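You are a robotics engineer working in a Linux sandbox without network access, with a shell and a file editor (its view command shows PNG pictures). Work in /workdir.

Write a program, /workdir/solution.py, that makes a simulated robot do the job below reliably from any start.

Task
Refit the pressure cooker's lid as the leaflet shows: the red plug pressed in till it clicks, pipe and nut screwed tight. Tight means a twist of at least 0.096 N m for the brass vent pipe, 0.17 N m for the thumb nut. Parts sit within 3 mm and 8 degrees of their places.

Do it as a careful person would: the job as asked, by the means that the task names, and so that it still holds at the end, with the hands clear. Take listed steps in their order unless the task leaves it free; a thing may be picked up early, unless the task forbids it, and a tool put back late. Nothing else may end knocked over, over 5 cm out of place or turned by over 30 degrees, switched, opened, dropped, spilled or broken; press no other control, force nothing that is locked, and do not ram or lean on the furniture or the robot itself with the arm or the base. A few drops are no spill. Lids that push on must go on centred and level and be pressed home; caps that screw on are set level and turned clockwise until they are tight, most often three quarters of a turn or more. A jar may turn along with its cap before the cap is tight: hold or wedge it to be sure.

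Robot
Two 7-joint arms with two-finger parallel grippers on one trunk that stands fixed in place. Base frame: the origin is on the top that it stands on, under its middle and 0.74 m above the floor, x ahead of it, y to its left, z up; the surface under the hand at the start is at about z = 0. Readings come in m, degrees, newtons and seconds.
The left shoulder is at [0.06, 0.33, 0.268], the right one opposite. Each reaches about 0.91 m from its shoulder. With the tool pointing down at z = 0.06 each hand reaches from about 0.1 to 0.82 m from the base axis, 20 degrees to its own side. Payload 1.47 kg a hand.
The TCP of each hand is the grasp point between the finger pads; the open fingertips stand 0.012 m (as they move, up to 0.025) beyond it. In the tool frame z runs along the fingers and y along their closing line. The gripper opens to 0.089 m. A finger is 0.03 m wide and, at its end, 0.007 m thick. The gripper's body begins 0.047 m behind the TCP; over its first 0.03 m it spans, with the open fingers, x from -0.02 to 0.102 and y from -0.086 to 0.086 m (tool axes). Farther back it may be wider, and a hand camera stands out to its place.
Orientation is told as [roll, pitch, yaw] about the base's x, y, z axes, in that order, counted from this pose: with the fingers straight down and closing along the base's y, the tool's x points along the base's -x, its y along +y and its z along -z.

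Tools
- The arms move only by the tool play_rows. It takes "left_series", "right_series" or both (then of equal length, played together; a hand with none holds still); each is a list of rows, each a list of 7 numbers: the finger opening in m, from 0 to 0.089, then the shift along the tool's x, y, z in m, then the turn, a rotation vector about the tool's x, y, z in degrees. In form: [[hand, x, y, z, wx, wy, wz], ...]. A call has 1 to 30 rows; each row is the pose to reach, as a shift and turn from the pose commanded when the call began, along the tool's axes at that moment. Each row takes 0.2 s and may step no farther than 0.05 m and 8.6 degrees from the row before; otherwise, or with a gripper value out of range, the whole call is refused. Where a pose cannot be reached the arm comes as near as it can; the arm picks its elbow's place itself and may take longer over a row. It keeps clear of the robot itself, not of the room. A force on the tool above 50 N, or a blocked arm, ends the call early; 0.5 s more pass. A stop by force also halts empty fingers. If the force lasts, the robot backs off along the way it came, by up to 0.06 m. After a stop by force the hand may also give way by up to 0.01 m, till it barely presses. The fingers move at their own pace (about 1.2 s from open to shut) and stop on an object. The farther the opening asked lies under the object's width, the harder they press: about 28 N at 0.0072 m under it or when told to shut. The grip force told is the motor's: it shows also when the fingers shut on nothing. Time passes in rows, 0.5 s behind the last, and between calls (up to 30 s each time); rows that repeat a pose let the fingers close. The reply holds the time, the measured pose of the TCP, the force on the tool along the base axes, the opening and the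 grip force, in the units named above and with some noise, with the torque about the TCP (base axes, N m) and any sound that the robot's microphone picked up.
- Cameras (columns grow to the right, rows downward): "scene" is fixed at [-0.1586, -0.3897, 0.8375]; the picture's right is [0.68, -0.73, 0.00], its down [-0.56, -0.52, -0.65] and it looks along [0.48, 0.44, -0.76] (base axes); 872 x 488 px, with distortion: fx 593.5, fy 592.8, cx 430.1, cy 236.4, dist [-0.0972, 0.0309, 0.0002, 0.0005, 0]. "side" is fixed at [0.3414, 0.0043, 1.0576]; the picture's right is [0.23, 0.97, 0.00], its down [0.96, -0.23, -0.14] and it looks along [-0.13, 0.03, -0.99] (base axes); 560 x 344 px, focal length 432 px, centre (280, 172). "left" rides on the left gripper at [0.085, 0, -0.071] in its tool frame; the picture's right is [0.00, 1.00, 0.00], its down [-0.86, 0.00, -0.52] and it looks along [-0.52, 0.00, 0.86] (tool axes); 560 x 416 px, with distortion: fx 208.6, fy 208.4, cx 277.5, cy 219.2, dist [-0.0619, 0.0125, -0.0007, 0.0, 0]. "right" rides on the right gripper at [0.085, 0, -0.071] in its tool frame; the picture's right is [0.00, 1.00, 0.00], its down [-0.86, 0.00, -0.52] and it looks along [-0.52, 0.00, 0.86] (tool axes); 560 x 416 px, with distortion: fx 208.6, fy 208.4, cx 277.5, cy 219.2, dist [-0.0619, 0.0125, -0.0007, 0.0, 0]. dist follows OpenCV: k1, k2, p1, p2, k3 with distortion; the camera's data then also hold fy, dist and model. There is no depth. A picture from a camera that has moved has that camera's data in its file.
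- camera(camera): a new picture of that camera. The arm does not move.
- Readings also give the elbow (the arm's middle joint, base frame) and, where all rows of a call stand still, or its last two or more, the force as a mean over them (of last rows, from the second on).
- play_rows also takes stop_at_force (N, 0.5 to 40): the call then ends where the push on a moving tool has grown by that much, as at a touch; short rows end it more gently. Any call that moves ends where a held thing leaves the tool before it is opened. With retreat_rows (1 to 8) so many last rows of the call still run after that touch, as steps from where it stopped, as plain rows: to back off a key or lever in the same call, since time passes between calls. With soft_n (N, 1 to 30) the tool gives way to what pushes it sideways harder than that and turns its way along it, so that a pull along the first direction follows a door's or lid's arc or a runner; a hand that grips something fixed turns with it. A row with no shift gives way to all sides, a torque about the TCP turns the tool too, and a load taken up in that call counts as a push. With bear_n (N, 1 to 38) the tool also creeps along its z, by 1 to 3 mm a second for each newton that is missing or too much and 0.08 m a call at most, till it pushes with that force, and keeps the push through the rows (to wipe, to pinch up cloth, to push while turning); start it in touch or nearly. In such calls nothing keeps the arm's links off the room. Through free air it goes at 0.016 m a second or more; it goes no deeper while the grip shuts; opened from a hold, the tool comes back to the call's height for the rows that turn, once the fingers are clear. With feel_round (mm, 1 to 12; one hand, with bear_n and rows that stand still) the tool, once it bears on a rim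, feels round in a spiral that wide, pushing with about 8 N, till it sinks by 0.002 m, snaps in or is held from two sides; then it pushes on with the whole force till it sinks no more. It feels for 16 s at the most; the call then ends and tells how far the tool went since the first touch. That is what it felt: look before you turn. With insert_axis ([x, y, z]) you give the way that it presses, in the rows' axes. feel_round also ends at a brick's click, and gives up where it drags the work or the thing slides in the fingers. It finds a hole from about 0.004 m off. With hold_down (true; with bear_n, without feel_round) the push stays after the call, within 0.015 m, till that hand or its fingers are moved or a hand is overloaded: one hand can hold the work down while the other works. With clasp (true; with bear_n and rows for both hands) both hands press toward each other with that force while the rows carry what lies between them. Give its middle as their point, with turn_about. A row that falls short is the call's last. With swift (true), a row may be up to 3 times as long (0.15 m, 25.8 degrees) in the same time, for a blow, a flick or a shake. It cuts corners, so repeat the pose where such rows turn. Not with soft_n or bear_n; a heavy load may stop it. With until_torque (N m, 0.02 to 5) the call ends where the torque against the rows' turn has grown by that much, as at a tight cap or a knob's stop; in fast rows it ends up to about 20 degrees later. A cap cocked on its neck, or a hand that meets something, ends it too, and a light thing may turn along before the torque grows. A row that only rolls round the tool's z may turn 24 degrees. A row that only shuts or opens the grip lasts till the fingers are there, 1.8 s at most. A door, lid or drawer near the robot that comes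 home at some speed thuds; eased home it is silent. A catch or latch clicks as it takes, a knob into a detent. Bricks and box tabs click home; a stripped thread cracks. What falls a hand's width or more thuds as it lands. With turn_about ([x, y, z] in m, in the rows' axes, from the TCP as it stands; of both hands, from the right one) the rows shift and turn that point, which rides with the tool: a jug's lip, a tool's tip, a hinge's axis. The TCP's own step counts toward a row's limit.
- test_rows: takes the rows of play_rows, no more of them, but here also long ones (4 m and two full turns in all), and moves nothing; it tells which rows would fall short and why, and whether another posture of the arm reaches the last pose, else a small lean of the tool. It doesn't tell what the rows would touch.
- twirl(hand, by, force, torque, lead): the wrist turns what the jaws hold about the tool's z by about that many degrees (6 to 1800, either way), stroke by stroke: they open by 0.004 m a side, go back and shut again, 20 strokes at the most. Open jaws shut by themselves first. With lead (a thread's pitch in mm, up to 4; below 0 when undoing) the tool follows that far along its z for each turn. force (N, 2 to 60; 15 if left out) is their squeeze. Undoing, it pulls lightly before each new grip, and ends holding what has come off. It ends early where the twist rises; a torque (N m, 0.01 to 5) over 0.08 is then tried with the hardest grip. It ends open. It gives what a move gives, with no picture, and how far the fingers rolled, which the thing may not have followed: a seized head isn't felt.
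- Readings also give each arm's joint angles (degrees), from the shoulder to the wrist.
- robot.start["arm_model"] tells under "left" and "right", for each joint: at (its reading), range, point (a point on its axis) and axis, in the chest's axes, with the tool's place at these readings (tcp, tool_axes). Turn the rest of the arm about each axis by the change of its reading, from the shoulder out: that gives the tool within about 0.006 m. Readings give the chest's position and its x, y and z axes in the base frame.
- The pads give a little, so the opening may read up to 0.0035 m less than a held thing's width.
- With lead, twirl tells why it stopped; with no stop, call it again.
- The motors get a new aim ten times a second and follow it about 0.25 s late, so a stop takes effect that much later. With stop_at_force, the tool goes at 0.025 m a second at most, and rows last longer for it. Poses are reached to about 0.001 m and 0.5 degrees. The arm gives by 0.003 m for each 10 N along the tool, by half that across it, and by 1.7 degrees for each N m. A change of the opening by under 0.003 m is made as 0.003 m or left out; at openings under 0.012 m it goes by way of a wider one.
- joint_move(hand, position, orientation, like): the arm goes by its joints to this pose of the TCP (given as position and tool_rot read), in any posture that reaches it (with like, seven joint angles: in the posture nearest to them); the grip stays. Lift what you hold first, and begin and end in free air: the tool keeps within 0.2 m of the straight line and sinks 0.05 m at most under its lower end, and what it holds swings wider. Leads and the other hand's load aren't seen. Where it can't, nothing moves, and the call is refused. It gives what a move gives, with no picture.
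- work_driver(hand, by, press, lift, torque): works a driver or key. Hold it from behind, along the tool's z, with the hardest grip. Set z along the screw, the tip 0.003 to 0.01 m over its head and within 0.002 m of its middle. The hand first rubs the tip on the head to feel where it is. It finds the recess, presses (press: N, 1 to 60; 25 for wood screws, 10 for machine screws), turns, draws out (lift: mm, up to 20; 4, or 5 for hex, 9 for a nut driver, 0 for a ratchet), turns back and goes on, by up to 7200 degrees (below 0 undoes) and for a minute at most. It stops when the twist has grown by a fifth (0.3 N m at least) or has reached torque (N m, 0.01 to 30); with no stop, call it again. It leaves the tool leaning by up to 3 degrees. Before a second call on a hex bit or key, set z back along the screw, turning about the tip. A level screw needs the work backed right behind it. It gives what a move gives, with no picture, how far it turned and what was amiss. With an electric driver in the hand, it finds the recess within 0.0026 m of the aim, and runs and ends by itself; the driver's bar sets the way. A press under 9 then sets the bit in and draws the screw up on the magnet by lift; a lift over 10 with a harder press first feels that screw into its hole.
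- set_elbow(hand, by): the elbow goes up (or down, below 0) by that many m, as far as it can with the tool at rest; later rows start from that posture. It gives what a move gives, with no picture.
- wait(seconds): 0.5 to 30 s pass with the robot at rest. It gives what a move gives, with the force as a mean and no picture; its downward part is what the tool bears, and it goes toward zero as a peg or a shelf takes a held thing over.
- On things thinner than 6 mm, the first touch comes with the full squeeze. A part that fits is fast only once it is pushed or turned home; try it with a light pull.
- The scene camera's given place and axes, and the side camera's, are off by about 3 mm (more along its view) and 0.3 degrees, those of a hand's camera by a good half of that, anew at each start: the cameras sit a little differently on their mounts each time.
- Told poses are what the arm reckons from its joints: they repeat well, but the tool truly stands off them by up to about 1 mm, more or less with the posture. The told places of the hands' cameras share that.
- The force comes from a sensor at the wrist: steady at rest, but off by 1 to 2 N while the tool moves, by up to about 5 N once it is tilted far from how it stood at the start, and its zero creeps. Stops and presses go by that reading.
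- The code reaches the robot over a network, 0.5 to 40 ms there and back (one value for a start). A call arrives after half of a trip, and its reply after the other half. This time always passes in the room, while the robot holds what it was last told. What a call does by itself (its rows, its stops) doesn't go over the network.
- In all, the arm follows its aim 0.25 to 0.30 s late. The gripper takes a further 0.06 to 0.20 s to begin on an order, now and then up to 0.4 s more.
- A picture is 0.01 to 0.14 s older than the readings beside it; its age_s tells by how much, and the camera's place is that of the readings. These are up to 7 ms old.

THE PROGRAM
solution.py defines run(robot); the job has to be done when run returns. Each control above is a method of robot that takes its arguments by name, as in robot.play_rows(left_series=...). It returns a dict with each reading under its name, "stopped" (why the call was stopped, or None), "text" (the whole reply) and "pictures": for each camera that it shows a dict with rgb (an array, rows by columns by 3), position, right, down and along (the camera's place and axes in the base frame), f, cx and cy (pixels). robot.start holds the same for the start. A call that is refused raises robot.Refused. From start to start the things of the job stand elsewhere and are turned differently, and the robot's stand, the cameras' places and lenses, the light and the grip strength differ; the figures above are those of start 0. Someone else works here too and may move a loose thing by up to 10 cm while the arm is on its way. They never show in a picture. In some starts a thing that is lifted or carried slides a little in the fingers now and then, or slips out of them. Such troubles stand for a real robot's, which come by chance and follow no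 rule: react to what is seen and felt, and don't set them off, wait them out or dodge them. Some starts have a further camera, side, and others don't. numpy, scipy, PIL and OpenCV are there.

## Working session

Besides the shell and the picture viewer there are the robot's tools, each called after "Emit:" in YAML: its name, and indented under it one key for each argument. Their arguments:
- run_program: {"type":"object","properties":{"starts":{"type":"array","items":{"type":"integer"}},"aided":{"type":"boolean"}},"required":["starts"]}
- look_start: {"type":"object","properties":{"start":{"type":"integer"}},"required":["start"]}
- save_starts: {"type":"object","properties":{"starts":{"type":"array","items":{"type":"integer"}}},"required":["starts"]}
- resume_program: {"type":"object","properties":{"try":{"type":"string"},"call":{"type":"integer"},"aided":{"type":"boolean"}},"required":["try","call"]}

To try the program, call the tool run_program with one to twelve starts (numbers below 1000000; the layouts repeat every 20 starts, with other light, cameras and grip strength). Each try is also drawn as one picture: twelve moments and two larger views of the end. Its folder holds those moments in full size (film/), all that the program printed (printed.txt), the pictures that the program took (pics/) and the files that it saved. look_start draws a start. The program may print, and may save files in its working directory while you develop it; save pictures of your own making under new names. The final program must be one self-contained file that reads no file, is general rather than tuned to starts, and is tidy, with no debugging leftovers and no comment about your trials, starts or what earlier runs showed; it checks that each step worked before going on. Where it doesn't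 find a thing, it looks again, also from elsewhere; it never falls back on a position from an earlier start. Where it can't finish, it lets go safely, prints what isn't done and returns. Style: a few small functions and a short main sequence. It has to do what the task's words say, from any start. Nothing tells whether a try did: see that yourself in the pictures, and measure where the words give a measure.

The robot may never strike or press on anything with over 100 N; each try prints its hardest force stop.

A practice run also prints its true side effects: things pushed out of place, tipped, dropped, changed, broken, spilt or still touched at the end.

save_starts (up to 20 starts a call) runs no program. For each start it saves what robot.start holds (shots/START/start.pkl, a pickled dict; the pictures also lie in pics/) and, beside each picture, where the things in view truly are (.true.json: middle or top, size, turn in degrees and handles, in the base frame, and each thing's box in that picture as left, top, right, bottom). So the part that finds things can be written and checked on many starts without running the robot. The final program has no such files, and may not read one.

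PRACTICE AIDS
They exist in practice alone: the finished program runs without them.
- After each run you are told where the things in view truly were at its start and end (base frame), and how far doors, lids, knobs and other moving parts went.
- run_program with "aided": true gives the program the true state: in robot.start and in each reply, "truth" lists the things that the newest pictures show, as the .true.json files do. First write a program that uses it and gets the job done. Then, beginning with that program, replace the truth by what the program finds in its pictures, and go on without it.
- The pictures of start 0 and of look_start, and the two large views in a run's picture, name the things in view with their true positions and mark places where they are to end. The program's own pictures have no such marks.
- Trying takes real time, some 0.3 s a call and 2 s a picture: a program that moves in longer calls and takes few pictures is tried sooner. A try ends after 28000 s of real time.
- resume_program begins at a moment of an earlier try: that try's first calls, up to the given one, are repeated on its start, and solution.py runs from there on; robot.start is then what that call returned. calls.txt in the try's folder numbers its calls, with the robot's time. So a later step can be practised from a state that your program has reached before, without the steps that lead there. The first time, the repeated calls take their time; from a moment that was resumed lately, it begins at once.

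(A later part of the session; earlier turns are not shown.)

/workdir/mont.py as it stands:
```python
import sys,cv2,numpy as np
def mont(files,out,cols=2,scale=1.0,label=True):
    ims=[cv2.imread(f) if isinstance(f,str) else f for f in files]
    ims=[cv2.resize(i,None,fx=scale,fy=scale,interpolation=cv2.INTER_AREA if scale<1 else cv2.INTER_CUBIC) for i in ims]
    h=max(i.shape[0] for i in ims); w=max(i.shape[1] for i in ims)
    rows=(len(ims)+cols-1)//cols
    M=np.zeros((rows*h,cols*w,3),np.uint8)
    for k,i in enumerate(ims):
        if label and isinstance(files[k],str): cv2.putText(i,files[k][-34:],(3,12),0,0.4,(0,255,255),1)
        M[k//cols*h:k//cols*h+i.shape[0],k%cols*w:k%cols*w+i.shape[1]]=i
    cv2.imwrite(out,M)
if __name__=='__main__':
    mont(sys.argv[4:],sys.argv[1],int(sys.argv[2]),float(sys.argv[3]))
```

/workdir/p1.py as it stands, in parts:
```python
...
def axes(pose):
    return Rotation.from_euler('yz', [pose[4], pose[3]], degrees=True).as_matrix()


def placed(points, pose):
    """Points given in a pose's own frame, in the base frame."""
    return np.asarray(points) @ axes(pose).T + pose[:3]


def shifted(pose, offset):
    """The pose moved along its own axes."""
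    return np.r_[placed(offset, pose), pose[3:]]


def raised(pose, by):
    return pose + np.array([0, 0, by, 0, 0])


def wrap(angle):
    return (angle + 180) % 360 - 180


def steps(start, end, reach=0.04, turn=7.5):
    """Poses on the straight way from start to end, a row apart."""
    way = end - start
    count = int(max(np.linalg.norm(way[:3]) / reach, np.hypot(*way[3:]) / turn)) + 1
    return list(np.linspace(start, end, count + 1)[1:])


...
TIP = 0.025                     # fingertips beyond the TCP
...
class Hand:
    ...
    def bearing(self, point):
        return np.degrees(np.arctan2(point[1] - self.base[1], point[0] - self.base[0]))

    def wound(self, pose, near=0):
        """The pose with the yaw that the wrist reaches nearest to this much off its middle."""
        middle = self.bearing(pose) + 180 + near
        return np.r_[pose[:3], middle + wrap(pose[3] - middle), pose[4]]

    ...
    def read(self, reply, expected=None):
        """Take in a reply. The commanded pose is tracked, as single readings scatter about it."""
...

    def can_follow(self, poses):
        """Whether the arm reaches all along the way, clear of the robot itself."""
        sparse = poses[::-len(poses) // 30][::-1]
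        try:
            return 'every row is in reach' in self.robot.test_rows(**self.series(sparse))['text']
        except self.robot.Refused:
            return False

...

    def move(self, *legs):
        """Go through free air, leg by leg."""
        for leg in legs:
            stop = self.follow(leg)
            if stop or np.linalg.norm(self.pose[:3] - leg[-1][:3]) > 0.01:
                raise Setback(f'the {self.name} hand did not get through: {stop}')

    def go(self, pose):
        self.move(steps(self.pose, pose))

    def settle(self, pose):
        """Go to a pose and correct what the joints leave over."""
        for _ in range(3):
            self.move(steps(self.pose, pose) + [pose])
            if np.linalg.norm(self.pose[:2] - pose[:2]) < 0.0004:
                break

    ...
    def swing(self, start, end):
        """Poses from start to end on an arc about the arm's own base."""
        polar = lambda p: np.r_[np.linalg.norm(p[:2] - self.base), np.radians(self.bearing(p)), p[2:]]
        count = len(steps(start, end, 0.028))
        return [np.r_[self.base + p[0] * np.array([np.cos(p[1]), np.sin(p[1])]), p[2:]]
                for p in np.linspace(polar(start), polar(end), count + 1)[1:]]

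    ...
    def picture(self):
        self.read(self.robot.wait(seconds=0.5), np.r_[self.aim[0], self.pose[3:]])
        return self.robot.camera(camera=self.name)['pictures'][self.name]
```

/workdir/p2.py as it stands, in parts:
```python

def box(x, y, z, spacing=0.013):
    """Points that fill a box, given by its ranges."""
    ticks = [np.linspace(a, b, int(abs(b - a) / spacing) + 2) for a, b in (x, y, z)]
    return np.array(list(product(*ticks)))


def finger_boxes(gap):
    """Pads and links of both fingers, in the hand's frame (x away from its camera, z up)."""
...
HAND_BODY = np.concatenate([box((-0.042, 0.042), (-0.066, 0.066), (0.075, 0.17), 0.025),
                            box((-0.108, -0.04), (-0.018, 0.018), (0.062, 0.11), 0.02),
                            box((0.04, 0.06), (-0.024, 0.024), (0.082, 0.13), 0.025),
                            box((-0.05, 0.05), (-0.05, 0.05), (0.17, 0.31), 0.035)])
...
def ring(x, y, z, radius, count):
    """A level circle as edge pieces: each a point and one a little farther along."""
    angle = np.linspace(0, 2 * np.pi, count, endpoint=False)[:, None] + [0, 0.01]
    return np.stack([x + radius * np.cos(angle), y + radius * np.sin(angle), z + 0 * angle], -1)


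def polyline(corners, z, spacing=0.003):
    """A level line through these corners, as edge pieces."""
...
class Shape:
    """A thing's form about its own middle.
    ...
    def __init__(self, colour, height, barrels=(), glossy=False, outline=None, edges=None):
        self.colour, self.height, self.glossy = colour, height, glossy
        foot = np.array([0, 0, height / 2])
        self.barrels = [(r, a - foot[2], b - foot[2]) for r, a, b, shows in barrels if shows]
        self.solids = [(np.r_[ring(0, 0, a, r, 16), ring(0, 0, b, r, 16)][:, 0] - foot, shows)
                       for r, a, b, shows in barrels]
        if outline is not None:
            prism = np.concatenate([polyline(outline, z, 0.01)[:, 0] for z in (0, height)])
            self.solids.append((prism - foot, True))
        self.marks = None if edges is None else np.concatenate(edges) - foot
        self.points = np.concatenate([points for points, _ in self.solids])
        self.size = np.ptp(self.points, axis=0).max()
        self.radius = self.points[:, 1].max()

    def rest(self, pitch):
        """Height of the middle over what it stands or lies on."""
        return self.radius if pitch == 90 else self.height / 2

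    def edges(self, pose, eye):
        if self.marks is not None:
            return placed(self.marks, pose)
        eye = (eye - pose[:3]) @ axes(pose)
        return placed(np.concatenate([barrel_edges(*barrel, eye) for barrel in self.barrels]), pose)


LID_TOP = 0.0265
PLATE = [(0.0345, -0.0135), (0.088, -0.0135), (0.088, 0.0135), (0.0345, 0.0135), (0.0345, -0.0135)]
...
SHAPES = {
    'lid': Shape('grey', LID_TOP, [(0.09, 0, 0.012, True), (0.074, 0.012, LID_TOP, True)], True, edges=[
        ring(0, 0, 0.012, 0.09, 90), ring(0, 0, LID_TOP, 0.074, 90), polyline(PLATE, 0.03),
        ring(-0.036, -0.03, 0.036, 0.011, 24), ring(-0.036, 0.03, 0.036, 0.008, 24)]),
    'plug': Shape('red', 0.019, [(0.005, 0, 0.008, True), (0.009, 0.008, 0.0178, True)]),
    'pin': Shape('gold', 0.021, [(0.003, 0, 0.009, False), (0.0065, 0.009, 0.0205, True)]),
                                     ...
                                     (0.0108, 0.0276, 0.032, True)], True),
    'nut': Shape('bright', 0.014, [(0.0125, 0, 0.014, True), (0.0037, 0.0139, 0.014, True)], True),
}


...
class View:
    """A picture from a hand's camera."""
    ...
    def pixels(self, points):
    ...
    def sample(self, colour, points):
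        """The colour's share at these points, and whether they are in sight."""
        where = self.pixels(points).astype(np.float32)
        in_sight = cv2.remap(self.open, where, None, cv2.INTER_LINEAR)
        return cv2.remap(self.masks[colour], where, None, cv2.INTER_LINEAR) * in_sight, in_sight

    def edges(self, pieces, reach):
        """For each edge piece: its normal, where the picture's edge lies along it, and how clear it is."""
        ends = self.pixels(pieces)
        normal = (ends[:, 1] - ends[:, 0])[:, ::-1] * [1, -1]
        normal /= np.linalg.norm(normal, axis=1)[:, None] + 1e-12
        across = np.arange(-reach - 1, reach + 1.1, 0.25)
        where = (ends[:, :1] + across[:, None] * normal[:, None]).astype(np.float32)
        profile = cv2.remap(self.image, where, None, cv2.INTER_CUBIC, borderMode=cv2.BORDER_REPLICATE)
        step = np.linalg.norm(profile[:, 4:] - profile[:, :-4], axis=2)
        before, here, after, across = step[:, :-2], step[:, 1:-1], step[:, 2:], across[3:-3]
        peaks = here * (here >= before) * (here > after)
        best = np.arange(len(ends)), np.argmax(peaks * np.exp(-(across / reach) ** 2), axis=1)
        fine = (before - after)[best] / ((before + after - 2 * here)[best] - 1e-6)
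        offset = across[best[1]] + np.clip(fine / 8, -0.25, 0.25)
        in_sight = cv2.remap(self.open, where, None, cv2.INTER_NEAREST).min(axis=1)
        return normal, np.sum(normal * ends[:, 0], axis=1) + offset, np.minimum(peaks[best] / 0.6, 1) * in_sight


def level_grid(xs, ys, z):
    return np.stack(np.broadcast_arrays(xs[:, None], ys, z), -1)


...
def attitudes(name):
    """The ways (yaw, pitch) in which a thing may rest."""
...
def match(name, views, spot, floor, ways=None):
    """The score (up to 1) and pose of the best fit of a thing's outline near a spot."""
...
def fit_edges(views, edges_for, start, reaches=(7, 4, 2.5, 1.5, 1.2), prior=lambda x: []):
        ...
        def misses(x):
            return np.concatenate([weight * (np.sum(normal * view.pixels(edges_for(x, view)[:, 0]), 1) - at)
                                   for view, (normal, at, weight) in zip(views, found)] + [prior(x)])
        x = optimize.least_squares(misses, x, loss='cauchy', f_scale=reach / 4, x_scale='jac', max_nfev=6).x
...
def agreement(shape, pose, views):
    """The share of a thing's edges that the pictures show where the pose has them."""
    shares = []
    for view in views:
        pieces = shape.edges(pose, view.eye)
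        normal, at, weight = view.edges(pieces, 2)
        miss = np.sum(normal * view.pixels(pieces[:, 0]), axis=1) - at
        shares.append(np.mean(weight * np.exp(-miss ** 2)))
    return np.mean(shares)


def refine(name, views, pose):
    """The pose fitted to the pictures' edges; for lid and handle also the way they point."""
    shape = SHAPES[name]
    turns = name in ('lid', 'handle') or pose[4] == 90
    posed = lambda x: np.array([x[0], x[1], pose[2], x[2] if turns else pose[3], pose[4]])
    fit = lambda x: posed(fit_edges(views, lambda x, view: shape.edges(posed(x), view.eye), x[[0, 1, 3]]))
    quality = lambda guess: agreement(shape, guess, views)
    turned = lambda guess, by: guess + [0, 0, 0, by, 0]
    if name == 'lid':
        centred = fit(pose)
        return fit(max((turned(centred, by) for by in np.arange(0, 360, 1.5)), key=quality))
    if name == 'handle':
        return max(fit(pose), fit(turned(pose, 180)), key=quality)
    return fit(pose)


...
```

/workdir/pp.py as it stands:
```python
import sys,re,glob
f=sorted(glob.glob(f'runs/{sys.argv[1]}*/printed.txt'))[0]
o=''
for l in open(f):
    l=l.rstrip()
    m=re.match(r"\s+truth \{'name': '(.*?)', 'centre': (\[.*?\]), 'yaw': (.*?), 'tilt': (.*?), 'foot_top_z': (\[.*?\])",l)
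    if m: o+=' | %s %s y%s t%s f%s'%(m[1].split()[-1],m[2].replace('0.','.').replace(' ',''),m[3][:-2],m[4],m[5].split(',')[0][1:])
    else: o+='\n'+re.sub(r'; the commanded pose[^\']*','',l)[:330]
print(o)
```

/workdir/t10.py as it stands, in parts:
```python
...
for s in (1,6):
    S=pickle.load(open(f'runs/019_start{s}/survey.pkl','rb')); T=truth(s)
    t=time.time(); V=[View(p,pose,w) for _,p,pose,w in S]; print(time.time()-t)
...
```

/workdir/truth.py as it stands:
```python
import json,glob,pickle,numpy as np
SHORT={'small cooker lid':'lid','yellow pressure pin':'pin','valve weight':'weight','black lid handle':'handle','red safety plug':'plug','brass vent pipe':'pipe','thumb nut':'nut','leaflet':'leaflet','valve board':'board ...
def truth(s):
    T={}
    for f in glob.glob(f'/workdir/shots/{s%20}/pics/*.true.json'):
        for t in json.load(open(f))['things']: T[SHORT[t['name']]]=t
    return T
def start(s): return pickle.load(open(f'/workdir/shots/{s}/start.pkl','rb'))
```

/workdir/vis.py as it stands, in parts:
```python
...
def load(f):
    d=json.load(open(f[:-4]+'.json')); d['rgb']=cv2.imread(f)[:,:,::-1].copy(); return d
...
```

```bash
cd /workdir && cat e6.py | cut -c1-240; python3 pp.py 010 | cut -c1-180 | head -40
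```

```text
def run(robot):
    L=Arm(robot,'left')
    L.go([.3,.1,.2,90,0]); L.go([.3,.1,.1,90,0])
    def p(r=None):
        if r: L.read(r)
        return '%.1f %.1f %.1f'%tuple((L.p-[.3,.1,.1])*1e3)
    print('rest',[p(robot.wait(seconds=.5)) for k in range(8)])
    print('still',[p(L.play([[L.gap,0,0,0,0,0,0]])) for k in range(6)])
    print('steps .2 in +y',[p(L.play([[L.gap,-.0002,0,0,0,0,0]])) for k in range(10)])
    print('steps .2 in -y',[p(L.play([[L.gap,.0002,0,0,0,0,0]])) for k in range(10)])
    for st in (.02,.004,.001):
      for k in range(3):
        n=int(.02/st)
        L.play([[L.gap,0,0,-st*(i+1),0,0,0] for i in range(n)]); a=p()
        L.play([[L.gap,0,0,st*(i+1),0,0,0] for i in range(n)]); print(st,a,'|',p(),'|',p(robot.wait(seconds=1)),'|',p(robot.wait(seconds=2)))
    for k in range(4):
        L.play([[L.gap,0,0,-.02,0,0,0]]);  L.play([[L.gap,0,0,.02,0,0,0]]*8); print('hold',p())
    for k in range(4):
        L.play([[L.gap,0,0,-.02,0,0,0]]);  L.play([[L.gap,0,0,.02,0,0,0]],stop_at_force=5); print('saf',p(),L.r['time'])

at t 7.0 [234.6  81.5  34.5] [0.1, 0.1, 90.0] F [-0.2 -0.2  0. ] M [ 0.04 -0.03  0.  ] gap 0.0402 0.0
grip t 8.7 [234.6  81.6  34.4] [0.1, 0.1, 90.0] F [-0.2 -0.2  0.2] M [ 0.03 -0.04  0.  ] gap 0.0175 10.8
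hover t 12.7 [264.9 -85.7  72.7] [0.1, 0.1, 90.0] F [0.  0.  0.3] M [0.01 0.   0.  ] gap 0.0179 11.4 | plug [.265,-.084,.048] y118 t2 f0.038
feel t 30.6 [264.8 -85.5  62.6] [-0.5, 0.4, 90.4] F [ 0.6 -0.2  6.6] M [-0.02  0.02 -0.01] gap 0.0179 11.5 {'the left tool went since the first touch': [-0.0003, 0.0002, -0.0006]}
_wrist_force: [0.0, 0.2, -0.3]
right_mean force: [0.11, 0.02, -0.26]
right_moment: [-0.03, 0.0, 0.0]
right_finger_gap: 0.0889
right_gripper_force: 0.0
right_joint angles: [43.6, -65.4, -38.6, 142.3, -34.9, 96.0, -128.8]
right_elbow: [-0.0978, -0.526, 0.427]
left joints allow a turn about the tool's z of: [190.0, -210.0]
the left tool went since the first touch: [-0.0003, 0.0002, -0.0006]
chest position: [0.0, -0.0001, 0.2679]
chest axes: [[1.0, 0.0, 0.0001], [0.0, 1.0, 0.0], [-0.0001, 0.0, 1.0]] | lid [.222,-.066,.03] y117 t0 f0.0 | handle [.407,-.168,.008] y101 t0 f0.0 | plug [.265,-.084,.039] y120 t0 
open t 32.2 [264.8 -85.4  62.6] [-0.5, 0.4, 90.4] F [-0.1  0.2  0.1] M [-0.02 -0.02 -0.01] gap 0.0281 0.1 | plug [.265,-.084,.039] y120 t0 f0.029
over t 35.1 [263.5 -87.6  78.4] [-0.2, -0.3, 89.7] F [-0.1  0.   0.1] M [ 0.01 -0.01 -0.01] gap 0.0 22.0
touch t 36.4 [263.3 -87.4  72.9] [-0.2, -0.3, 89.7] F [-0.2  0.1  0.5] M [ 0.   -0.01 -0.02] gap 0.0 22.2 {'stopped': "stopped in row 4 (left hand): the force on the tool changed b
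bear 10 t 38.5 [263.8 -88.6  72.6] [-0.2, -0.2, 89.7] F [-2.3  2.6  9.9] M [0.1  0.08 0.  ] gap 0.0 21.6 | plug [.266,-.086,.039] y119 t0 f0.029
bear 20 t 40.7 [264.7 -89.7  72.6] [-0.3, -0.2, 89.7] F [-4.2  6.5 21.2] M [0.32 0.08 0.02] gap 0.0 22.3 | plug [.267,-.087,.039] y119 t1 f0.029
bear 30 t 42.9 [265.3 -91.3  71.7] [-0.5, 0.1, 89.7] F [-4.3  9.  29.8] M [0.33 0.11 0.  ] gap 0.0 21.6 {'heard': 'snap'} | plug [.267,-.088,.038] y120 t0 f0.028
bear 38 t 45.1 [265.4 -91.3  71.6] [-0.4, 0.1, 89.7] F [-7.4 12.3 38.4] M [0.4  0.16 0.04] gap 0.0 22.0 | plug [.267,-.088,.038] y120 t0 f0.028
at t 52.8 [383.  143.6  36.1] [0.2, 0.2, 45.1] F [-0.3 -0.2  0.2] M [ 0.02 -0.04  0.01] gap 0.0402 0.1
grip t 54.9 [383.9 144.2  36.5] [0.2, 0.2, 45.1] F [ 0.  -0.1  0. ] M [0.02 0.   0.01] gap 0.0133 15.8
hover t 61.3 [ 211.4 -111.9   74.6] [-0.1, -0.2, 45.1] F [-0.2  0.   0. ] M [ 0.   -0.04  0.  ] gap 0.0133 14.9 | pin [.213,-.111,.049] y44 t4 f0.038
feel t 64.4 [ 211.1 -113.4   62.8] [-0.1, 0.0, 45.1] F [-0.2  0.2  0.5] M [ 0.02 -0.03  0.  ] gap 0.0129 14.7 {'stopped': 'stopped in row 2 (left hand): it sank and bears again, or
 0.0889
right_gripper_force: 0.1
right_joint angles: [43.6, -65.4, -38.6, 142.3, -34.9, 96.0, -128.8]
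right_elbow: [-0.0978, -0.526, 0.427]
left joints allow a turn about the tool's z of: [120.0, -270.0]
the left tool went since the first touch: [-0.0001, 0.0003, -0.0091]
chest position: [0.0, -0.0001, 0.2679]
chest axes: [[1.0, 0.0, 0.0], [0.0, 1.0, 0.0], [0.0, 0.0, 1.0]]
stopped in row 2 (left hand): it sank and bears again, or is held from two sides | lid [.224,-.066,.03] y116 t0 f0.0 | pin [.212,-.112,.038] y43 t0 f0.027 | handle [.407,-.168,.008
open t 65.5 [ 211.1 -113.5   62.7] [-0.1, 0.0, 45.1] F [-0.1  0.  -0.1] M [ 0.   -0.02  0.  ] gap 0.0226 0.1 | pin [.212,-.112,.038] y44 t0 f0.027
25.6 50 -40 nozzle -> [-0.  0. -1.] tool z [-0.6908 -0.331  -0.6428]
25.6 -35 55 nozzle -> [-0.  0.  1.] tool z [ 0.5173  0.2478 -0.8192]
205.6 50 -40 nozzle -> [-0.  0.  1.] tool z [ 0.6908  0.331  -0.6428]
```

```bash
cd /workdir && cat > t11.py <<'EOF'
exec(open('p1.py').read()+open('p2.py').read())
import pickle
from mont import mont
from truth import *
S=pickle.load(open('runs/019_start1/survey.pkl','rb'))
V=[View(p,pose,w) for _,p,pose,w in S]
o=[]
for v in V:
    u=v.pixels(np.array([0.03,0,.05])); print(u,v.eye)
    if 0<u[0]<560 and 0<u[1]<380:
        im=cv2.copyMakeBorder(v.picture['rgb'][:,:,::-1],100,100,100,100,cv2.BORDER_CONSTANT)
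        x,y=int(u[0])+100,int(u[1])+100
        o.append(cv2.resize(im[y-90:y+90,x-100:x+100],None,fx=2.5,fy=2.5,interpolation=cv2.INTER_CUBIC))
st=start(1); sc=st['pictures']['scene']['rgb'][:,:,::-1]
o.append(cv2.resize(sc[290:470,200:400],None,fx=2.5,fy=2.5,interpolation=cv2.INTER_CUBIC))
mont([np.clip(255*(i/255.)**.6,0,255).astype(np.uint8) for i in o],'v/a.png',3)
EOF
python3 t11.py
```

```text
[  20.56918894 -381.70202888] [0.1888 0.1934 0.3304]
[545.51040845  43.73115076] [0.294  0.1376 0.33  ]
[341.64506911 303.06456358] [0.3502 0.2451 0.3308]
[111.15778403 244.96639284] [0.2431 0.3    0.3306]
[ 536.74970984 -381.19425952] [ 0.1878 -0.1942  0.331 ]
[12.80450913 47.30175358] [ 0.2949 -0.138   0.3303]
[212.27102556 304.01649216] [ 0.3497 -0.2452  0.3306]
[442.79827426 244.81290129] [ 0.244  -0.3006  0.33  ]
```

View /workdir/v/a.png

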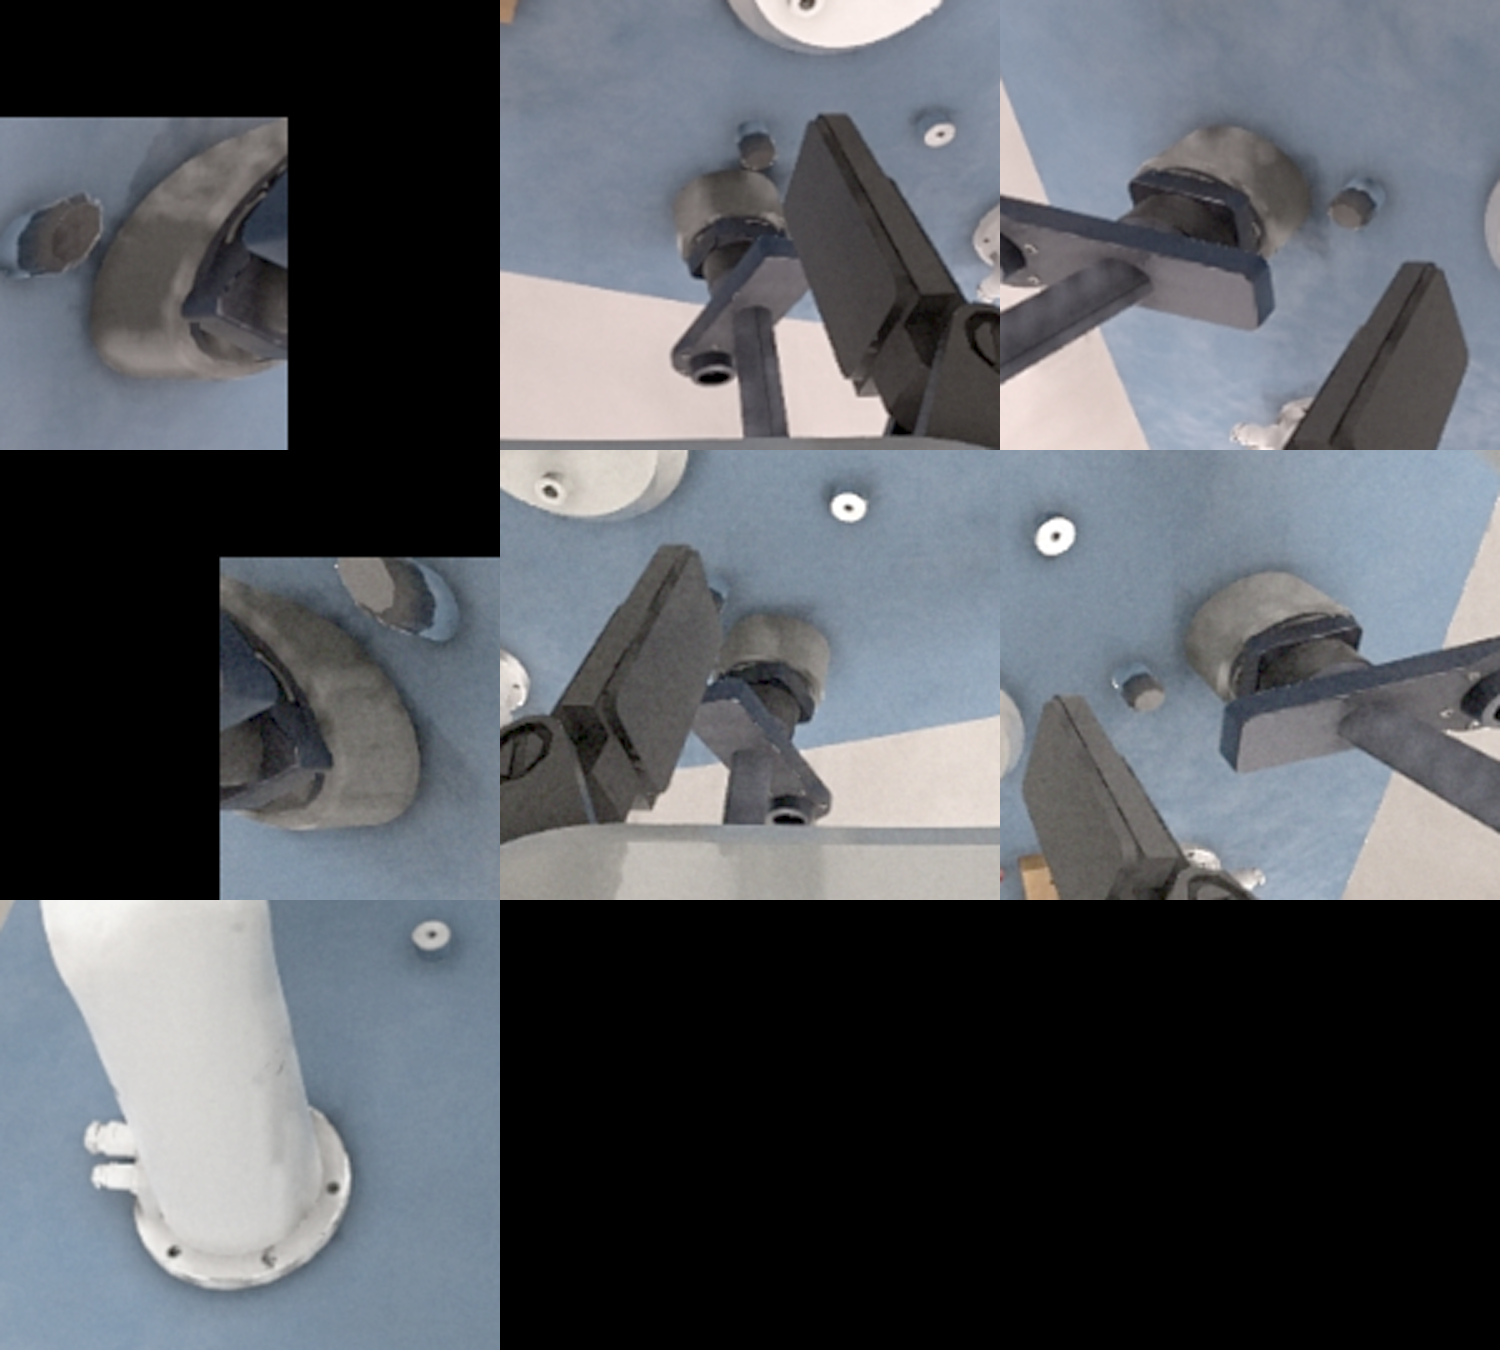

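```bash
cd /workdir && cat >> t11.py <<'EOF'
def tri(a,b):
    r=optimize.least_squares(lambda x:np.r_[V[3].pixels(x)-a,V[7].pixels(x)-b],[0,0,.1]); print(r.x.round(3),r.fun.round(1))
tri((115.8,271),(438,282)); tri((114.2,286.2),(439.2,266)); tri((65,265),(484,262)); tri((11+5/2.5,155+385/2.5-12),(342+490/2.5,154+(790-450)/2.5))
EOF
python3 t11.py | tail -4
```

```text
[0.076 0.013 0.111] [-0.7  0.1 -0.8 -0.1]
[ 0.074 -0.022  0.111] [ 2.  -0.3  1.8  0.3]
[ 0.001 -0.001  0.108] [ 2.5 -0.8  2.5  0.8]
[-0.015 -0.004  0.168] [ 2.2 -1.3  2.2  1.3]
```

```bash
cd /workdir
python3 - <<'EOF'
import re
s=open('p1.py').read()
s=s.replace('''    def can_follow(self, poses):
        """Whether the arm reaches all along the way, clear of the robot itself."""
        sparse = poses[::-len(poses) // 30][::-1]
        try:''','''    def can_follow(self, legs):
        """Whether the arm reaches all along the way, clear of the robot itself."""
        stride = -(-sum(map(len, legs)) // (30 - len(legs)))
        sparse = [pose for leg in legs for pose in leg[::-stride][::-1]]
        try:''')
s=s.replace('''    def move(self, *legs):
        """Go through free air, leg by leg."""''','''    def move(self, legs):
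        """Go through free air, leg by leg."""''')
s=s.replace("self.move(steps(self.pose, pose))","self.move([steps(self.pose, pose)])")
s=s.replace("self.move(steps(self.pose, pose) + [pose])","self.move([steps(self.pose, pose) + [pose]])")
s=s.replace('''def wrap(angle):''','''def turned(pose, by):
    return pose + np.array([0, 0, 0, by, 0])


def carried(grip, part, goal):
    """The hand's pose that brings a part, gripped as given, to a goal pose."""
    return np.r_[placed((grip[:3] - part[:3]) @ axes(part), goal), grip[3:] + goal[3:] - part[3:]]


def wrap(angle):''')
open('p1.py','w').write(s)
s=open('p2.py').read()
s=s.replace('''    turned = lambda guess, by: guess + [0, 0, 0, by, 0]\n''','')
s=s.replace('''def box(x, y, z, spacing=0.013):''','''def box(x, y, z, spacing=0.009):''')
s=s.replace('''        self.radius = self.points[:, 1].max()
''','''        self.radius = self.points[:, 1].max()
        self.waist = np.mean(max(self.barrels)[1:]) if barrels else 0
''')
s=s.replace('''        """For each edge piece: its normal, where the picture's edge lies along it, and how clear it is."""''','''        """For each edge piece: its normal, where along it the picture's edge lies, how clear
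        that is, and whether the piece is in sight."""''')
s=s.replace('''        return normal, np.sum(normal * ends[:, 0], axis=1) + offset, np.minimum(peaks[best] / 0.6, 1) * in_sight''','''        clearness = np.minimum(peaks[best] / 0.6, 1) * in_sight
        return normal, np.sum(normal * ends[:, 0], axis=1) + offset, clearness, in_sight''')
s=s.replace("for view, (normal, at, weight) in zip(views, found)]","for view, (normal, at, weight, _) in zip(views, found)]")
s=s.replace('''        normal, at, weight = view.edges(pieces, 2)''','''        normal, at, weight, in_sight = view.edges(pieces, 2)''')
s=s.replace("shares.append(np.mean(weight * np.exp(-miss ** 2)))","shares.append(np.mean(weight * np.exp(-miss ** 2) + 0.4 * (1 - in_sight)))")
s=s.replace('''    'nut': Shape('bright', 0.014, [(0.0125, 0, 0.014, True), (0.0037, 0.0139, 0.014, True)], True),
''','''    'nut': Shape('bright', 0.014, [(0.0125, 0, 0.014, True), (0.0037, 0.0139, 0.014, True)], True),
    'stud': Shape('bright', 0.012, [(0.003, 0, 0.012, True)]),
''')
open('p2.py','w').write(s)
EOF
cat > p3.py <<'EOF'


# -------------------------------------------------------------------- table

# seat: the part's foot on the lid. proud: how much higher it sits before it is pressed or screwed.
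# depth: how far it goes into or onto its seat. bite: the fingertips' height over its foot.
Part = namedtuple('Part', 'seat proud depth width bite torque', defaults=[0])
PARTS = {
    'plug': Part((-0.036, -0.03, 0.028), 0.001, 0.008, 0.018, 0.0095),
    'pin': Part((-0.036, 0.03, 0.027), 0, 0.009, 0.013, 0.0115),
    'pipe': Part((0, 0, 0.028), 0.005, 0.008, 0.0186, 0.0115, 0.096),
    'weight': Part((0, 0, 0.05), 0, 0.015, 0.029, 0.015),
    'handle': Part((0.1135, 0, 0.03), 0, 0.03, 0.029, 0.003),
    'nut': Part((0.07, 0, 0.046), 0.006, 0.014, 0.025, 0.003, 0.17),
}
CELL = 0.0025
GROUND = level_grid(np.arange(-0.2, 0.8, CELL), np.arange(-0.75, 0.75, CELL), 0)
SURE = 0.4      # the match from which a thing counts as found


def post(x, y, radius, top):
    return ring(x, y, top, radius, 16)[:, 0]


LID_POSTS = [post(0, 0, 0.011, 0.036), post(-0.036, -0.03, 0.011, 0.036), post(-0.036, 0.03, 0.008, 0.036),
             post(0.043, 0, 0.003, 0.044), post(0.07, 0, 0.003, 0.06), polyline(PLATE, 0.03)[:, 0]]
TRUNK = [post(0, 0, 0.057, 0.07), post(0, 0, 0.02, 1), box((-0.13, 0.077), (-0.026, 0.026), (0.113, 0.113))]


def cells(points):
    index = ((points[..., :2] - GROUND[0, 0, :2]) / CELL).round().astype(np.int32)
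    return tuple(np.moveaxis(np.clip(index, 0, np.subtract(GROUND.shape[:2], 1)), -1, 0))


def disk(radius):
    return cv2.getStructuringElement(cv2.MORPH_ELLIPSE, (2 * round(radius / CELL) + 1,) * 2)


def footprint(points, margin=0):
    hull = cv2.convexHull(np.stack(cells(points)[::-1], -1).astype(np.int32))
    return cv2.dilate(cv2.fillConvexPoly(np.zeros(GROUND.shape[:2], np.uint8), hull, 1), disk(margin)) > 0


class Table:
    """Where the top is bare, where the things are and which are on the lid by now."""

    def __init__(self, hands):
        self.bare = np.zeros(GROUND.shape[:2], bool)
        self.robot = TRUNK + [post(*hand.base, 0.068, 0.07) for hand in hands]
        self.things, self.seated = {}, []

    def seat(self, name):
        middle = np.add(PARTS[name].seat, [0, 0, SHAPES[name].height / 2 - LID_TOP / 2])
        return shifted(self.things['lid'], middle)

    def solids(self, without=None):
        """The outlines of all known things."""
        poses = {**self.things, **{name: self.seat(name) for name in self.seated}}
        poses.pop(without, None)
        solids = [placed(points, pose) for name, pose in poses.items() for points, _ in SHAPES[name].solids]
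        if 'lid' in poses:
            solids += [placed(points, raised(poses['lid'], -LID_TOP / 2)) for points in LID_POSTS]
        return solids

    def learn(self, views):
        for view in views:
            self.bare |= view.sample('table', GROUND)[0] > 0.6

    def beyond(self):
        """How far each cell lies behind the front of the leaflet or the wall."""
        covered = cv2.morphologyEx(np.uint8(~self.bare), cv2.MORPH_CLOSE, disk(0.005))
        covered = cv2.morphologyEx(covered, cv2.MORPH_OPEN, disk(0.022)) * (GROUND[..., 0] > 0.3)
        labels = ndimage.label(covered)[0]
        return CELL * np.cumsum(np.maximum.accumulate(labels == labels[-1, 0]), axis=0)

    def heights(self, without=None):
        behind = self.beyond()
        front = GROUND[np.argmax(behind[:, np.abs(GROUND[0, :, 1]) < 0.3] > 0, axis=0).min(), 0, 0]
        clutter = cv2.morphologyEx(np.uint8(~self.bare), cv2.MORPH_OPEN, disk(CELL))
        heights = np.maximum(0.02 * clutter, np.minimum(0.01 * (behind > 0) + 1.5 * behind, 0.28))
        heights[GROUND[..., 0] > front + 0.19] = 1
        for points in self.solids(without) + self.robot:
            heights = np.maximum(heights, footprint(points) * points[:, 2].max())
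        return heights.astype(np.float32)

    def floor(self, name, spot):
        on_lid = name != 'lid' and np.linalg.norm(spot - self.things['lid'][:2]) < 0.074
        return LID_TOP * on_lid

    def find(self, name, views):
        """Search the whole top for a thing; notes and returns its pose, or None."""
        shape = SHAPES[name]
        allowed = footprint(GROUND[self.bare])
        if name != 'lid':
            allowed &= self.beyond() == 0
        others = [placed(SHAPES[other].points, pose) for other, pose in self.things.items()
                  if other not in (name, 'lid')]
        for points in self.robot[:2] + self.robot[3:] + others + [placed(SHAPES[other].points, self.seat(other))
                                                                  for other in self.seated]:
            allowed &= ~footprint(points, 0.006)
        grid = GROUND[::2, ::2] + [0, 0, shape.height / 2]
        if name != 'lid':
            grid[..., 2] += LID_TOP * (np.linalg.norm(grid[..., :2] - self.things['lid'][:2], axis=2) < 0.074)
        share, in_sight = np.sum([view.sample(shape.colour, grid) for view in views], axis=0)
        votes, scale = share / (in_sight + 0.5), (shape.radius + shape.size / 4) / (3 * CELL)
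        blobs = ndimage.gaussian_filter(votes, 0.7 * scale) - ndimage.gaussian_filter(votes, 2 * scale)
        blobs *= (blobs == ndimage.maximum_filter(blobs, 5)) * allowed[::2, ::2]
        spots = grid.reshape(-1, 3)[np.argsort(-blobs, axis=None)[:5], :2]
        score, pose = max((match(name, views, spot, self.floor(name, spot)) for spot in spots),
                          key=lambda found: found[0])
        return self.note(name, views, pose) if score > SURE else None

    def note(self, name, views, pose):
        nearest = sorted(views, key=lambda view: -agreement(SHAPES[name], pose, [view]))[:3]
        self.things[name] = pose = refine(name, nearest, pose)
        self.bare |= footprint(placed(SHAPES[name].points, pose), 0.012)
        return pose

    def free_spots(self, hand, name):
        """Places where this hand could put a part down and take it up well, the best first."""
        heights = self.heights(name)
        heights[footprint(placed(SHAPES['handle'].points, self.seat('handle')))] += 0.03
        room, headroom = (CELL * ndimage.distance_transform_edt(heights <= z)[::12, ::12] for z in (0, 0.068))
        spots = GROUND[::12, ::12, :2]
        away = lambda point: np.linalg.norm(spots - point[:2], axis=2)
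        cost = (away(self.things['lid']) + 0.5 * away(self.things.get(name, hand.pose))
                + 2 * np.abs(away(hand.base) - 0.33)
                + 8 * np.maximum(0.05 + SHAPES[name].size / 2 - room, 0) + 4 * np.maximum(0.15 - headroom, 0))
        usable = room > 0.015 + SHAPES[name].size / 2
        return spots[usable][np.argsort(cost[usable])]


# ----------------------------------------------------------------- planning

HOVER = 0.075       # how far back from a grip the hand looks at the part
TWIST = 135         # how far the wrist may turn from its middle
Move = namedtuple('Move', 'grip width part goal stroke', defaults=[None, 0])


class Space:
    """Tells where a hand has room."""

    def __init__(self, heights):
        self.levels = [cv2.dilate(heights, disk(margin)) for margin in (0.0025, 0.005, 0.01, 0.02)]

    def above(self, points, poses, level, by):
        points = np.concatenate([placed(points, pose) for pose in poses])
        return np.all(points[:, 2] > self.levels[level][cells(points)] + by)

    def room(self, poses, gap):
        """0 if the hand would touch something, up to 4 with ample room."""
        if not self.above(HAND_BODY, poses, 2, 0.008):
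            return 0
        fingers = np.concatenate(finger_boxes(gap))
        return sum(self.above(fingers, poses, level, 0.001) for level in range(4))

    def route(self, hand, start, end, gap, load=None):
        """Legs up, across and down again, as low as is safe; None if there is no way."""
        points = np.concatenate([HAND_BODY, *finger_boxes(gap)] + ([] if load is None else [load]))
        for height in np.arange(0.1, 0.37, 0.04):
            up, over = (np.r_[pose[:2], max(pose[2], height), pose[3:]] for pose in (start, end))
            across = hand.swing(up, over)
            if self.above(points, across, 2, 0.018):
                legs = [steps(start, up), across, steps(over, end)]
                if self.room(legs[2], gap):
                    return [leg for leg, a, b in zip(legs, (start, up, over), (up, over, end)) if np.any(a != b)]


def opening(width):
    return max(width, 0.012) + 0.014


def hover(grip):
    return shifted(grip, [0, 0, HOVER])


def plain_grips(name, pose, leans):
    """Grips across a part as it rests, with the hand leaning by one of these angles."""
    shape, part = SHAPES[name], PARTS[name]
    floor, bite, yaws = pose[2] - shape.rest(pose[4]), 0.003, pose[3] + np.array([0, 180])
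    if name == 'handle':
        points = [[x, 0, 0] for x in ((0, -0.04, 0.04) if any(leans) else (-0.05,))]
    else:
        points = [[0, 0, shape.waist]]
        if pose[4] != 90:
            bite, yaws = part.bite, range(0, 360, 30 if any(leans) else 15)
    for point, yaw, lean in product(placed(points, pose), yaws, leans):
        z = floor + max(bite, 0.003 + 0.007 * abs(np.sin(np.radians(lean))))
        yield Move(shifted(np.r_[point[:2], z, yaw, lean], [-0.008 * np.sign(lean), 0, TIP]), part.width, pose)


def righting_grip(name, pose):
    """A grip on the top end of a lying part, leaning so that the hand can stand it on its foot."""
    shape = SHAPES[name]
    along, width = (0.0335, 0.006) if name == 'pipe' else (0.0195, PARTS[name].width)
    corner = placed([shape.radius - 0.002, 0, along - shape.height / 2], pose)
    return Move(shifted(np.r_[corner, pose[3], 55], [-0.015, 0, TIP]), width, pose)


def seat_goals(table, hand, name, move):
    """Ways to hold the part in its seat; for a screw, with the stroke that the wrist has there."""
    seat = raised(table.seat(name), PARTS[name].proud)
    if name == 'handle':
        return [move._replace(goal=seat)]
    facing = lambda twist: np.r_[seat[:3], hand.bearing(seat) + 180 + twist - move.grip[3] + move.part[3], 0]
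    strokes = (180, 120, 72) if PARTS[name].torque else (0,)
    return [move._replace(goal=facing(middle + stroke / 2), stroke=stroke)
            for stroke in strokes for middle in (0, 30, -30, 60, -60, 90, -90)]


def resting_goals(table, hand, name, move, pitch):
    """Ways to put the part down on a free spot, with the hand crosswise to the arm."""
    for spot, twist in product(table.free_spots(hand, name)[:24], (90, -90)):
        yaw = hand.bearing(spot) + 180 + twist - move.grip[3] + move.part[3]
        yield move._replace(goal=np.r_[spot, SHAPES[name].rest(pitch), yaw, pitch])


def held_points(name, move):
    return (placed(SHAPES[name].points, move.part) - move.grip[:3]) @ axes(move.grip)


def delivery(space, hand, name, move, start):
    """Legs that bring a held part from start into its goal, or None."""
    down = hand.wound(carried(move.grip, move.part, move.goal))
    turn = steps(down, turned(down, -move.stroke))
    if max(abs(hand.twist(pose)) for pose in (down, turn[-1])) > TWIST:
        return None
    over = raised(down, HOVER)
    if not space.room(turn + steps(down, over, 0.02) + steps(down, hover(down), 0.02), opening(move.width)):
        return None
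    legs = space.route(hand, start, over, move.width, held_points(name, move))
    return legs and legs + [steps(over, down), turn]


def choose(table, hand, name, grips, goals):
    """The best of these grips, with a goal, that the hand can carry out; or None."""
    space, ranked = Space(table.heights(name)), []
    for move in grips:
        grip = hand.wound(move.grip)
        room = abs(hand.twist(grip)) <= TWIST and space.room(steps(hover(grip), grip, 0.015), opening(move.width))
        if room:
            cost = (0, 2, 1, 0.3, 0)[room] + abs(hand.twist(grip)) / 150 + abs(grip[4]) / 25
            ranked.append((cost, move._replace(grip=grip)))
    reached = 0
    for _, move in sorted(ranked, key=lambda entry: entry[0]):
        start = hover(move.grip)
        legs = space.route(hand, hand.pose, start, opening(move.width))
        legs = legs and legs + [steps(start, move.grip)]
        if not legs or not hand.can_follow(legs):
            continue
        ways = ((goal, delivery(space, hand, name, goal, start)) for goal in goals(move))
        for goal, way in islice(filter(lambda entry: entry[1], ways), 10):
            if hand.can_follow(legs + [[start]] + way):
                return goal
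        reached += 1
        if reached == 3:
            break
EOF
cat > t12.py <<'EOF'
exec(open('p1.py').read()+open('p2.py').read()+open('p3.py').read())
import pickle,time,sys
from truth import truth
from mont import mont
np.set_printoptions(precision=4,suppress=True)
class H: 
    def __init__(s,b): s.base=np.array(b)
o=[]
for s in (1,6):
    S=pickle.load(open(f'runs/019_start{s}/survey.pkl','rb')); T=truth(s)
    t=time.time(); V=[View(p,pose,w) for _,p,pose,w in S]
    tb=Table([H((.06,.33)),H((.06,-.33))]); tb.learn(V); print(time.time()-t)
    b0=tb.bare.copy()
    for n in ('lid','plug','pipe','pin','handle','weight','nut'):
        t=time.time(); p=tb.find(n,V); print(s,n,p,T[n]['centre'],T[n]['yaw'],'%.2f'%(time.time()-t))
    t=time.time(); h=tb.heights(); print(time.time()-t)
    im=cv2.applyColorMap(np.uint8(np.clip(np.sqrt(h/.3),0,1)*255),cv2.COLORMAP_JET); im[~b0]=im[~b0]//2+100
    L=T['leaflet']; a=np.radians(L['yaw']);u=np.array([np.cos(a),np.sin(a)]);v=np.array([-u[1],u[0]])
    pts=np.array([np.array(L['centre'][:2])+u*i*.21+v*j*.0965 for i,j in((1,1),(1,-1),(-1,-1),(-1,1))])
    cv2.polylines(im,[np.stack(cells(pts)[::-1],-1).astype(np.int32)],True,(255,255,255),1)
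    o.append(im[::-1,::-1].copy())
mont(o,'v/a.png',2,1.3)
EOF
python3 t12.py
```

```text
0.5662834644317627
1 lid [  0.2739   0.0347   0.0132 291.1774   0.    ] [0.276, 0.037, 0.03] -69.0 1.40
1 plug [0.24   0.2458 0.0095 0.     0.    ] [0.24, 0.245, 0.01] 42.0 0.83
1 pipe [ 0.2997  0.3029  0.0093 24.7931 90.    ] [0.301, 0.303, 0.01] 26.0 0.97
1 pin [0.225  0.5154 0.0105 0.     0.    ] [0.226, 0.513, 0.011] 132.0 0.75
1 handle [  0.3341  -0.2683   0.008  326.6835   0.    ] [0.335, -0.27, 0.008] -34.0 1.01
1 weight [  0.0898   0.0138   0.0143 109.6337  90.    ] [0.092, 0.019, 0.016] -94.0 0.76
1 nut [ 0.1452 -0.132   0.007   0.      0.    ] [0.146, -0.131, 0.007] -70.0 0.48
0.034093379974365234
0.5073025226593018
6 lid [  0.1772  -0.1192   0.0132 181.5737   0.    ] [0.175, -0.117, 0.03] -178.0 1.51
6 plug [ 0.3107 -0.0487  0.0095  0.      0.    ] [0.311, -0.044, 0.01] 12.0 0.81
6 pipe [  0.2857   0.351    0.0093 191.8098  90.    ] [0.284, 0.351, 0.01] -168.0 0.99
6 pin [0.4581 0.0657 0.0105 0.     0.    ] [0.458, 0.066, 0.011] 92.0 0.78
6 handle [  0.3675  -0.1827   0.008  213.9523   0.    ] [0.369, -0.182, 0.008] -146.0 0.95
6 weight [  0.1339   0.0233   0.0143 145.2687  90.    ] [0.134, 0.027, 0.016] -178.0 0.70
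6 nut [ 0.4157 -0.0648  0.007   0.      0.    ] [0.415, -0.062, 0.007] 9.0 0.54
0.030260801315307617
```

View /workdir/v/a.png

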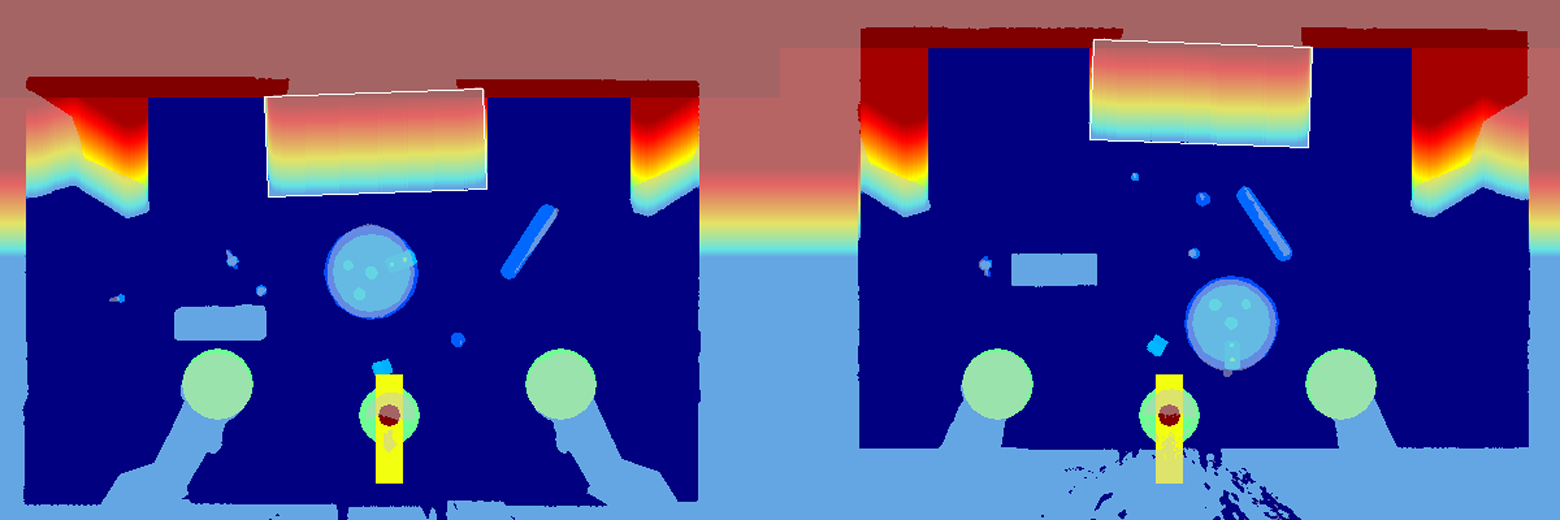

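```bash
cd /workdir && cat > t13.py <<'EOF'
exec(open('p1.py').read()+open('p2.py').read()+open('p3.py').read())
import pickle,time,sys
from truth import truth
from mont import mont
np.set_printoptions(precision=4,suppress=True)
o=[]
for s in (1,6):
    S=pickle.load(open(f'runs/019_start{s}/survey.pkl','rb')); T=truth(s)
    V=[View(p,pose,w) for _,p,pose,w in S]
    for n in ('plug','pipe','pin','weight','nut'):
        out=[]
        for pitch in (0,90,180):
            ways=[w for w in attitudes(n) if w[1]==pitch]
            if not ways: continue
            sc,p=match(n,V,np.array(T[n]['centre'][:2]),0,ways)
            vs=sorted(V,key=lambda v:np.linalg.norm(v.eye[:2]-p[:2]))
            vs=[v for v in vs if v.sample('table',p[None,None,:3])[1][0,0]>.5][:3]
            q=refine(n,vs,p); out.append('%d: %.2f %.2f'%(pitch,sc,agreement(SHAPES[n],q,vs)))
        print(s,n,out)
        if n=='weight':
            for v in vs:
                u=v.pixels(np.array(T[n]['centre'])).astype(int); sl=np.s_[max(u[1]-25,0):u[1]+25,max(u[0]-25,0):u[0]+25]
                o.append(cv2.resize(np.hstack([v.picture['rgb'][sl][...,::-1],np.uint8(255*v.masks['black'][sl][...,None].repeat(3,2))]),None,fx=4,fy=4,interpolation=cv2.INTER_CUBIC))
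mont(o,'v/a.png',3,1)
EOF
python3 t13.py
```

```text
1 plug ['0: 0.82 0.43', '90: 0.71 0.41', '180: 0.68 0.35']
1 pipe ['0: 0.66 0.48', '90: 0.71 0.60']
1 pin ['0: 0.57 0.74', '90: 0.46 0.54', '180: 0.44 0.48']
1 weight ['0: 0.60 0.50', '90: 0.64 0.44']
1 nut ['0: 0.86 0.65', '90: 0.77 0.52']
6 plug ['0: 0.76 0.50', '90: 0.65 0.47', '180: 0.64 0.36']
6 pipe ['0: 0.60 0.51', '90: 0.69 0.58']
6 pin ['0: 0.64 0.51', '90: 0.53 0.55', '180: 0.52 0.66']
6 weight ['0: 0.60 0.53', '90: 0.72 0.46']
6 nut ['0: 0.60 0.66', '90: 0.46 0.40']
```

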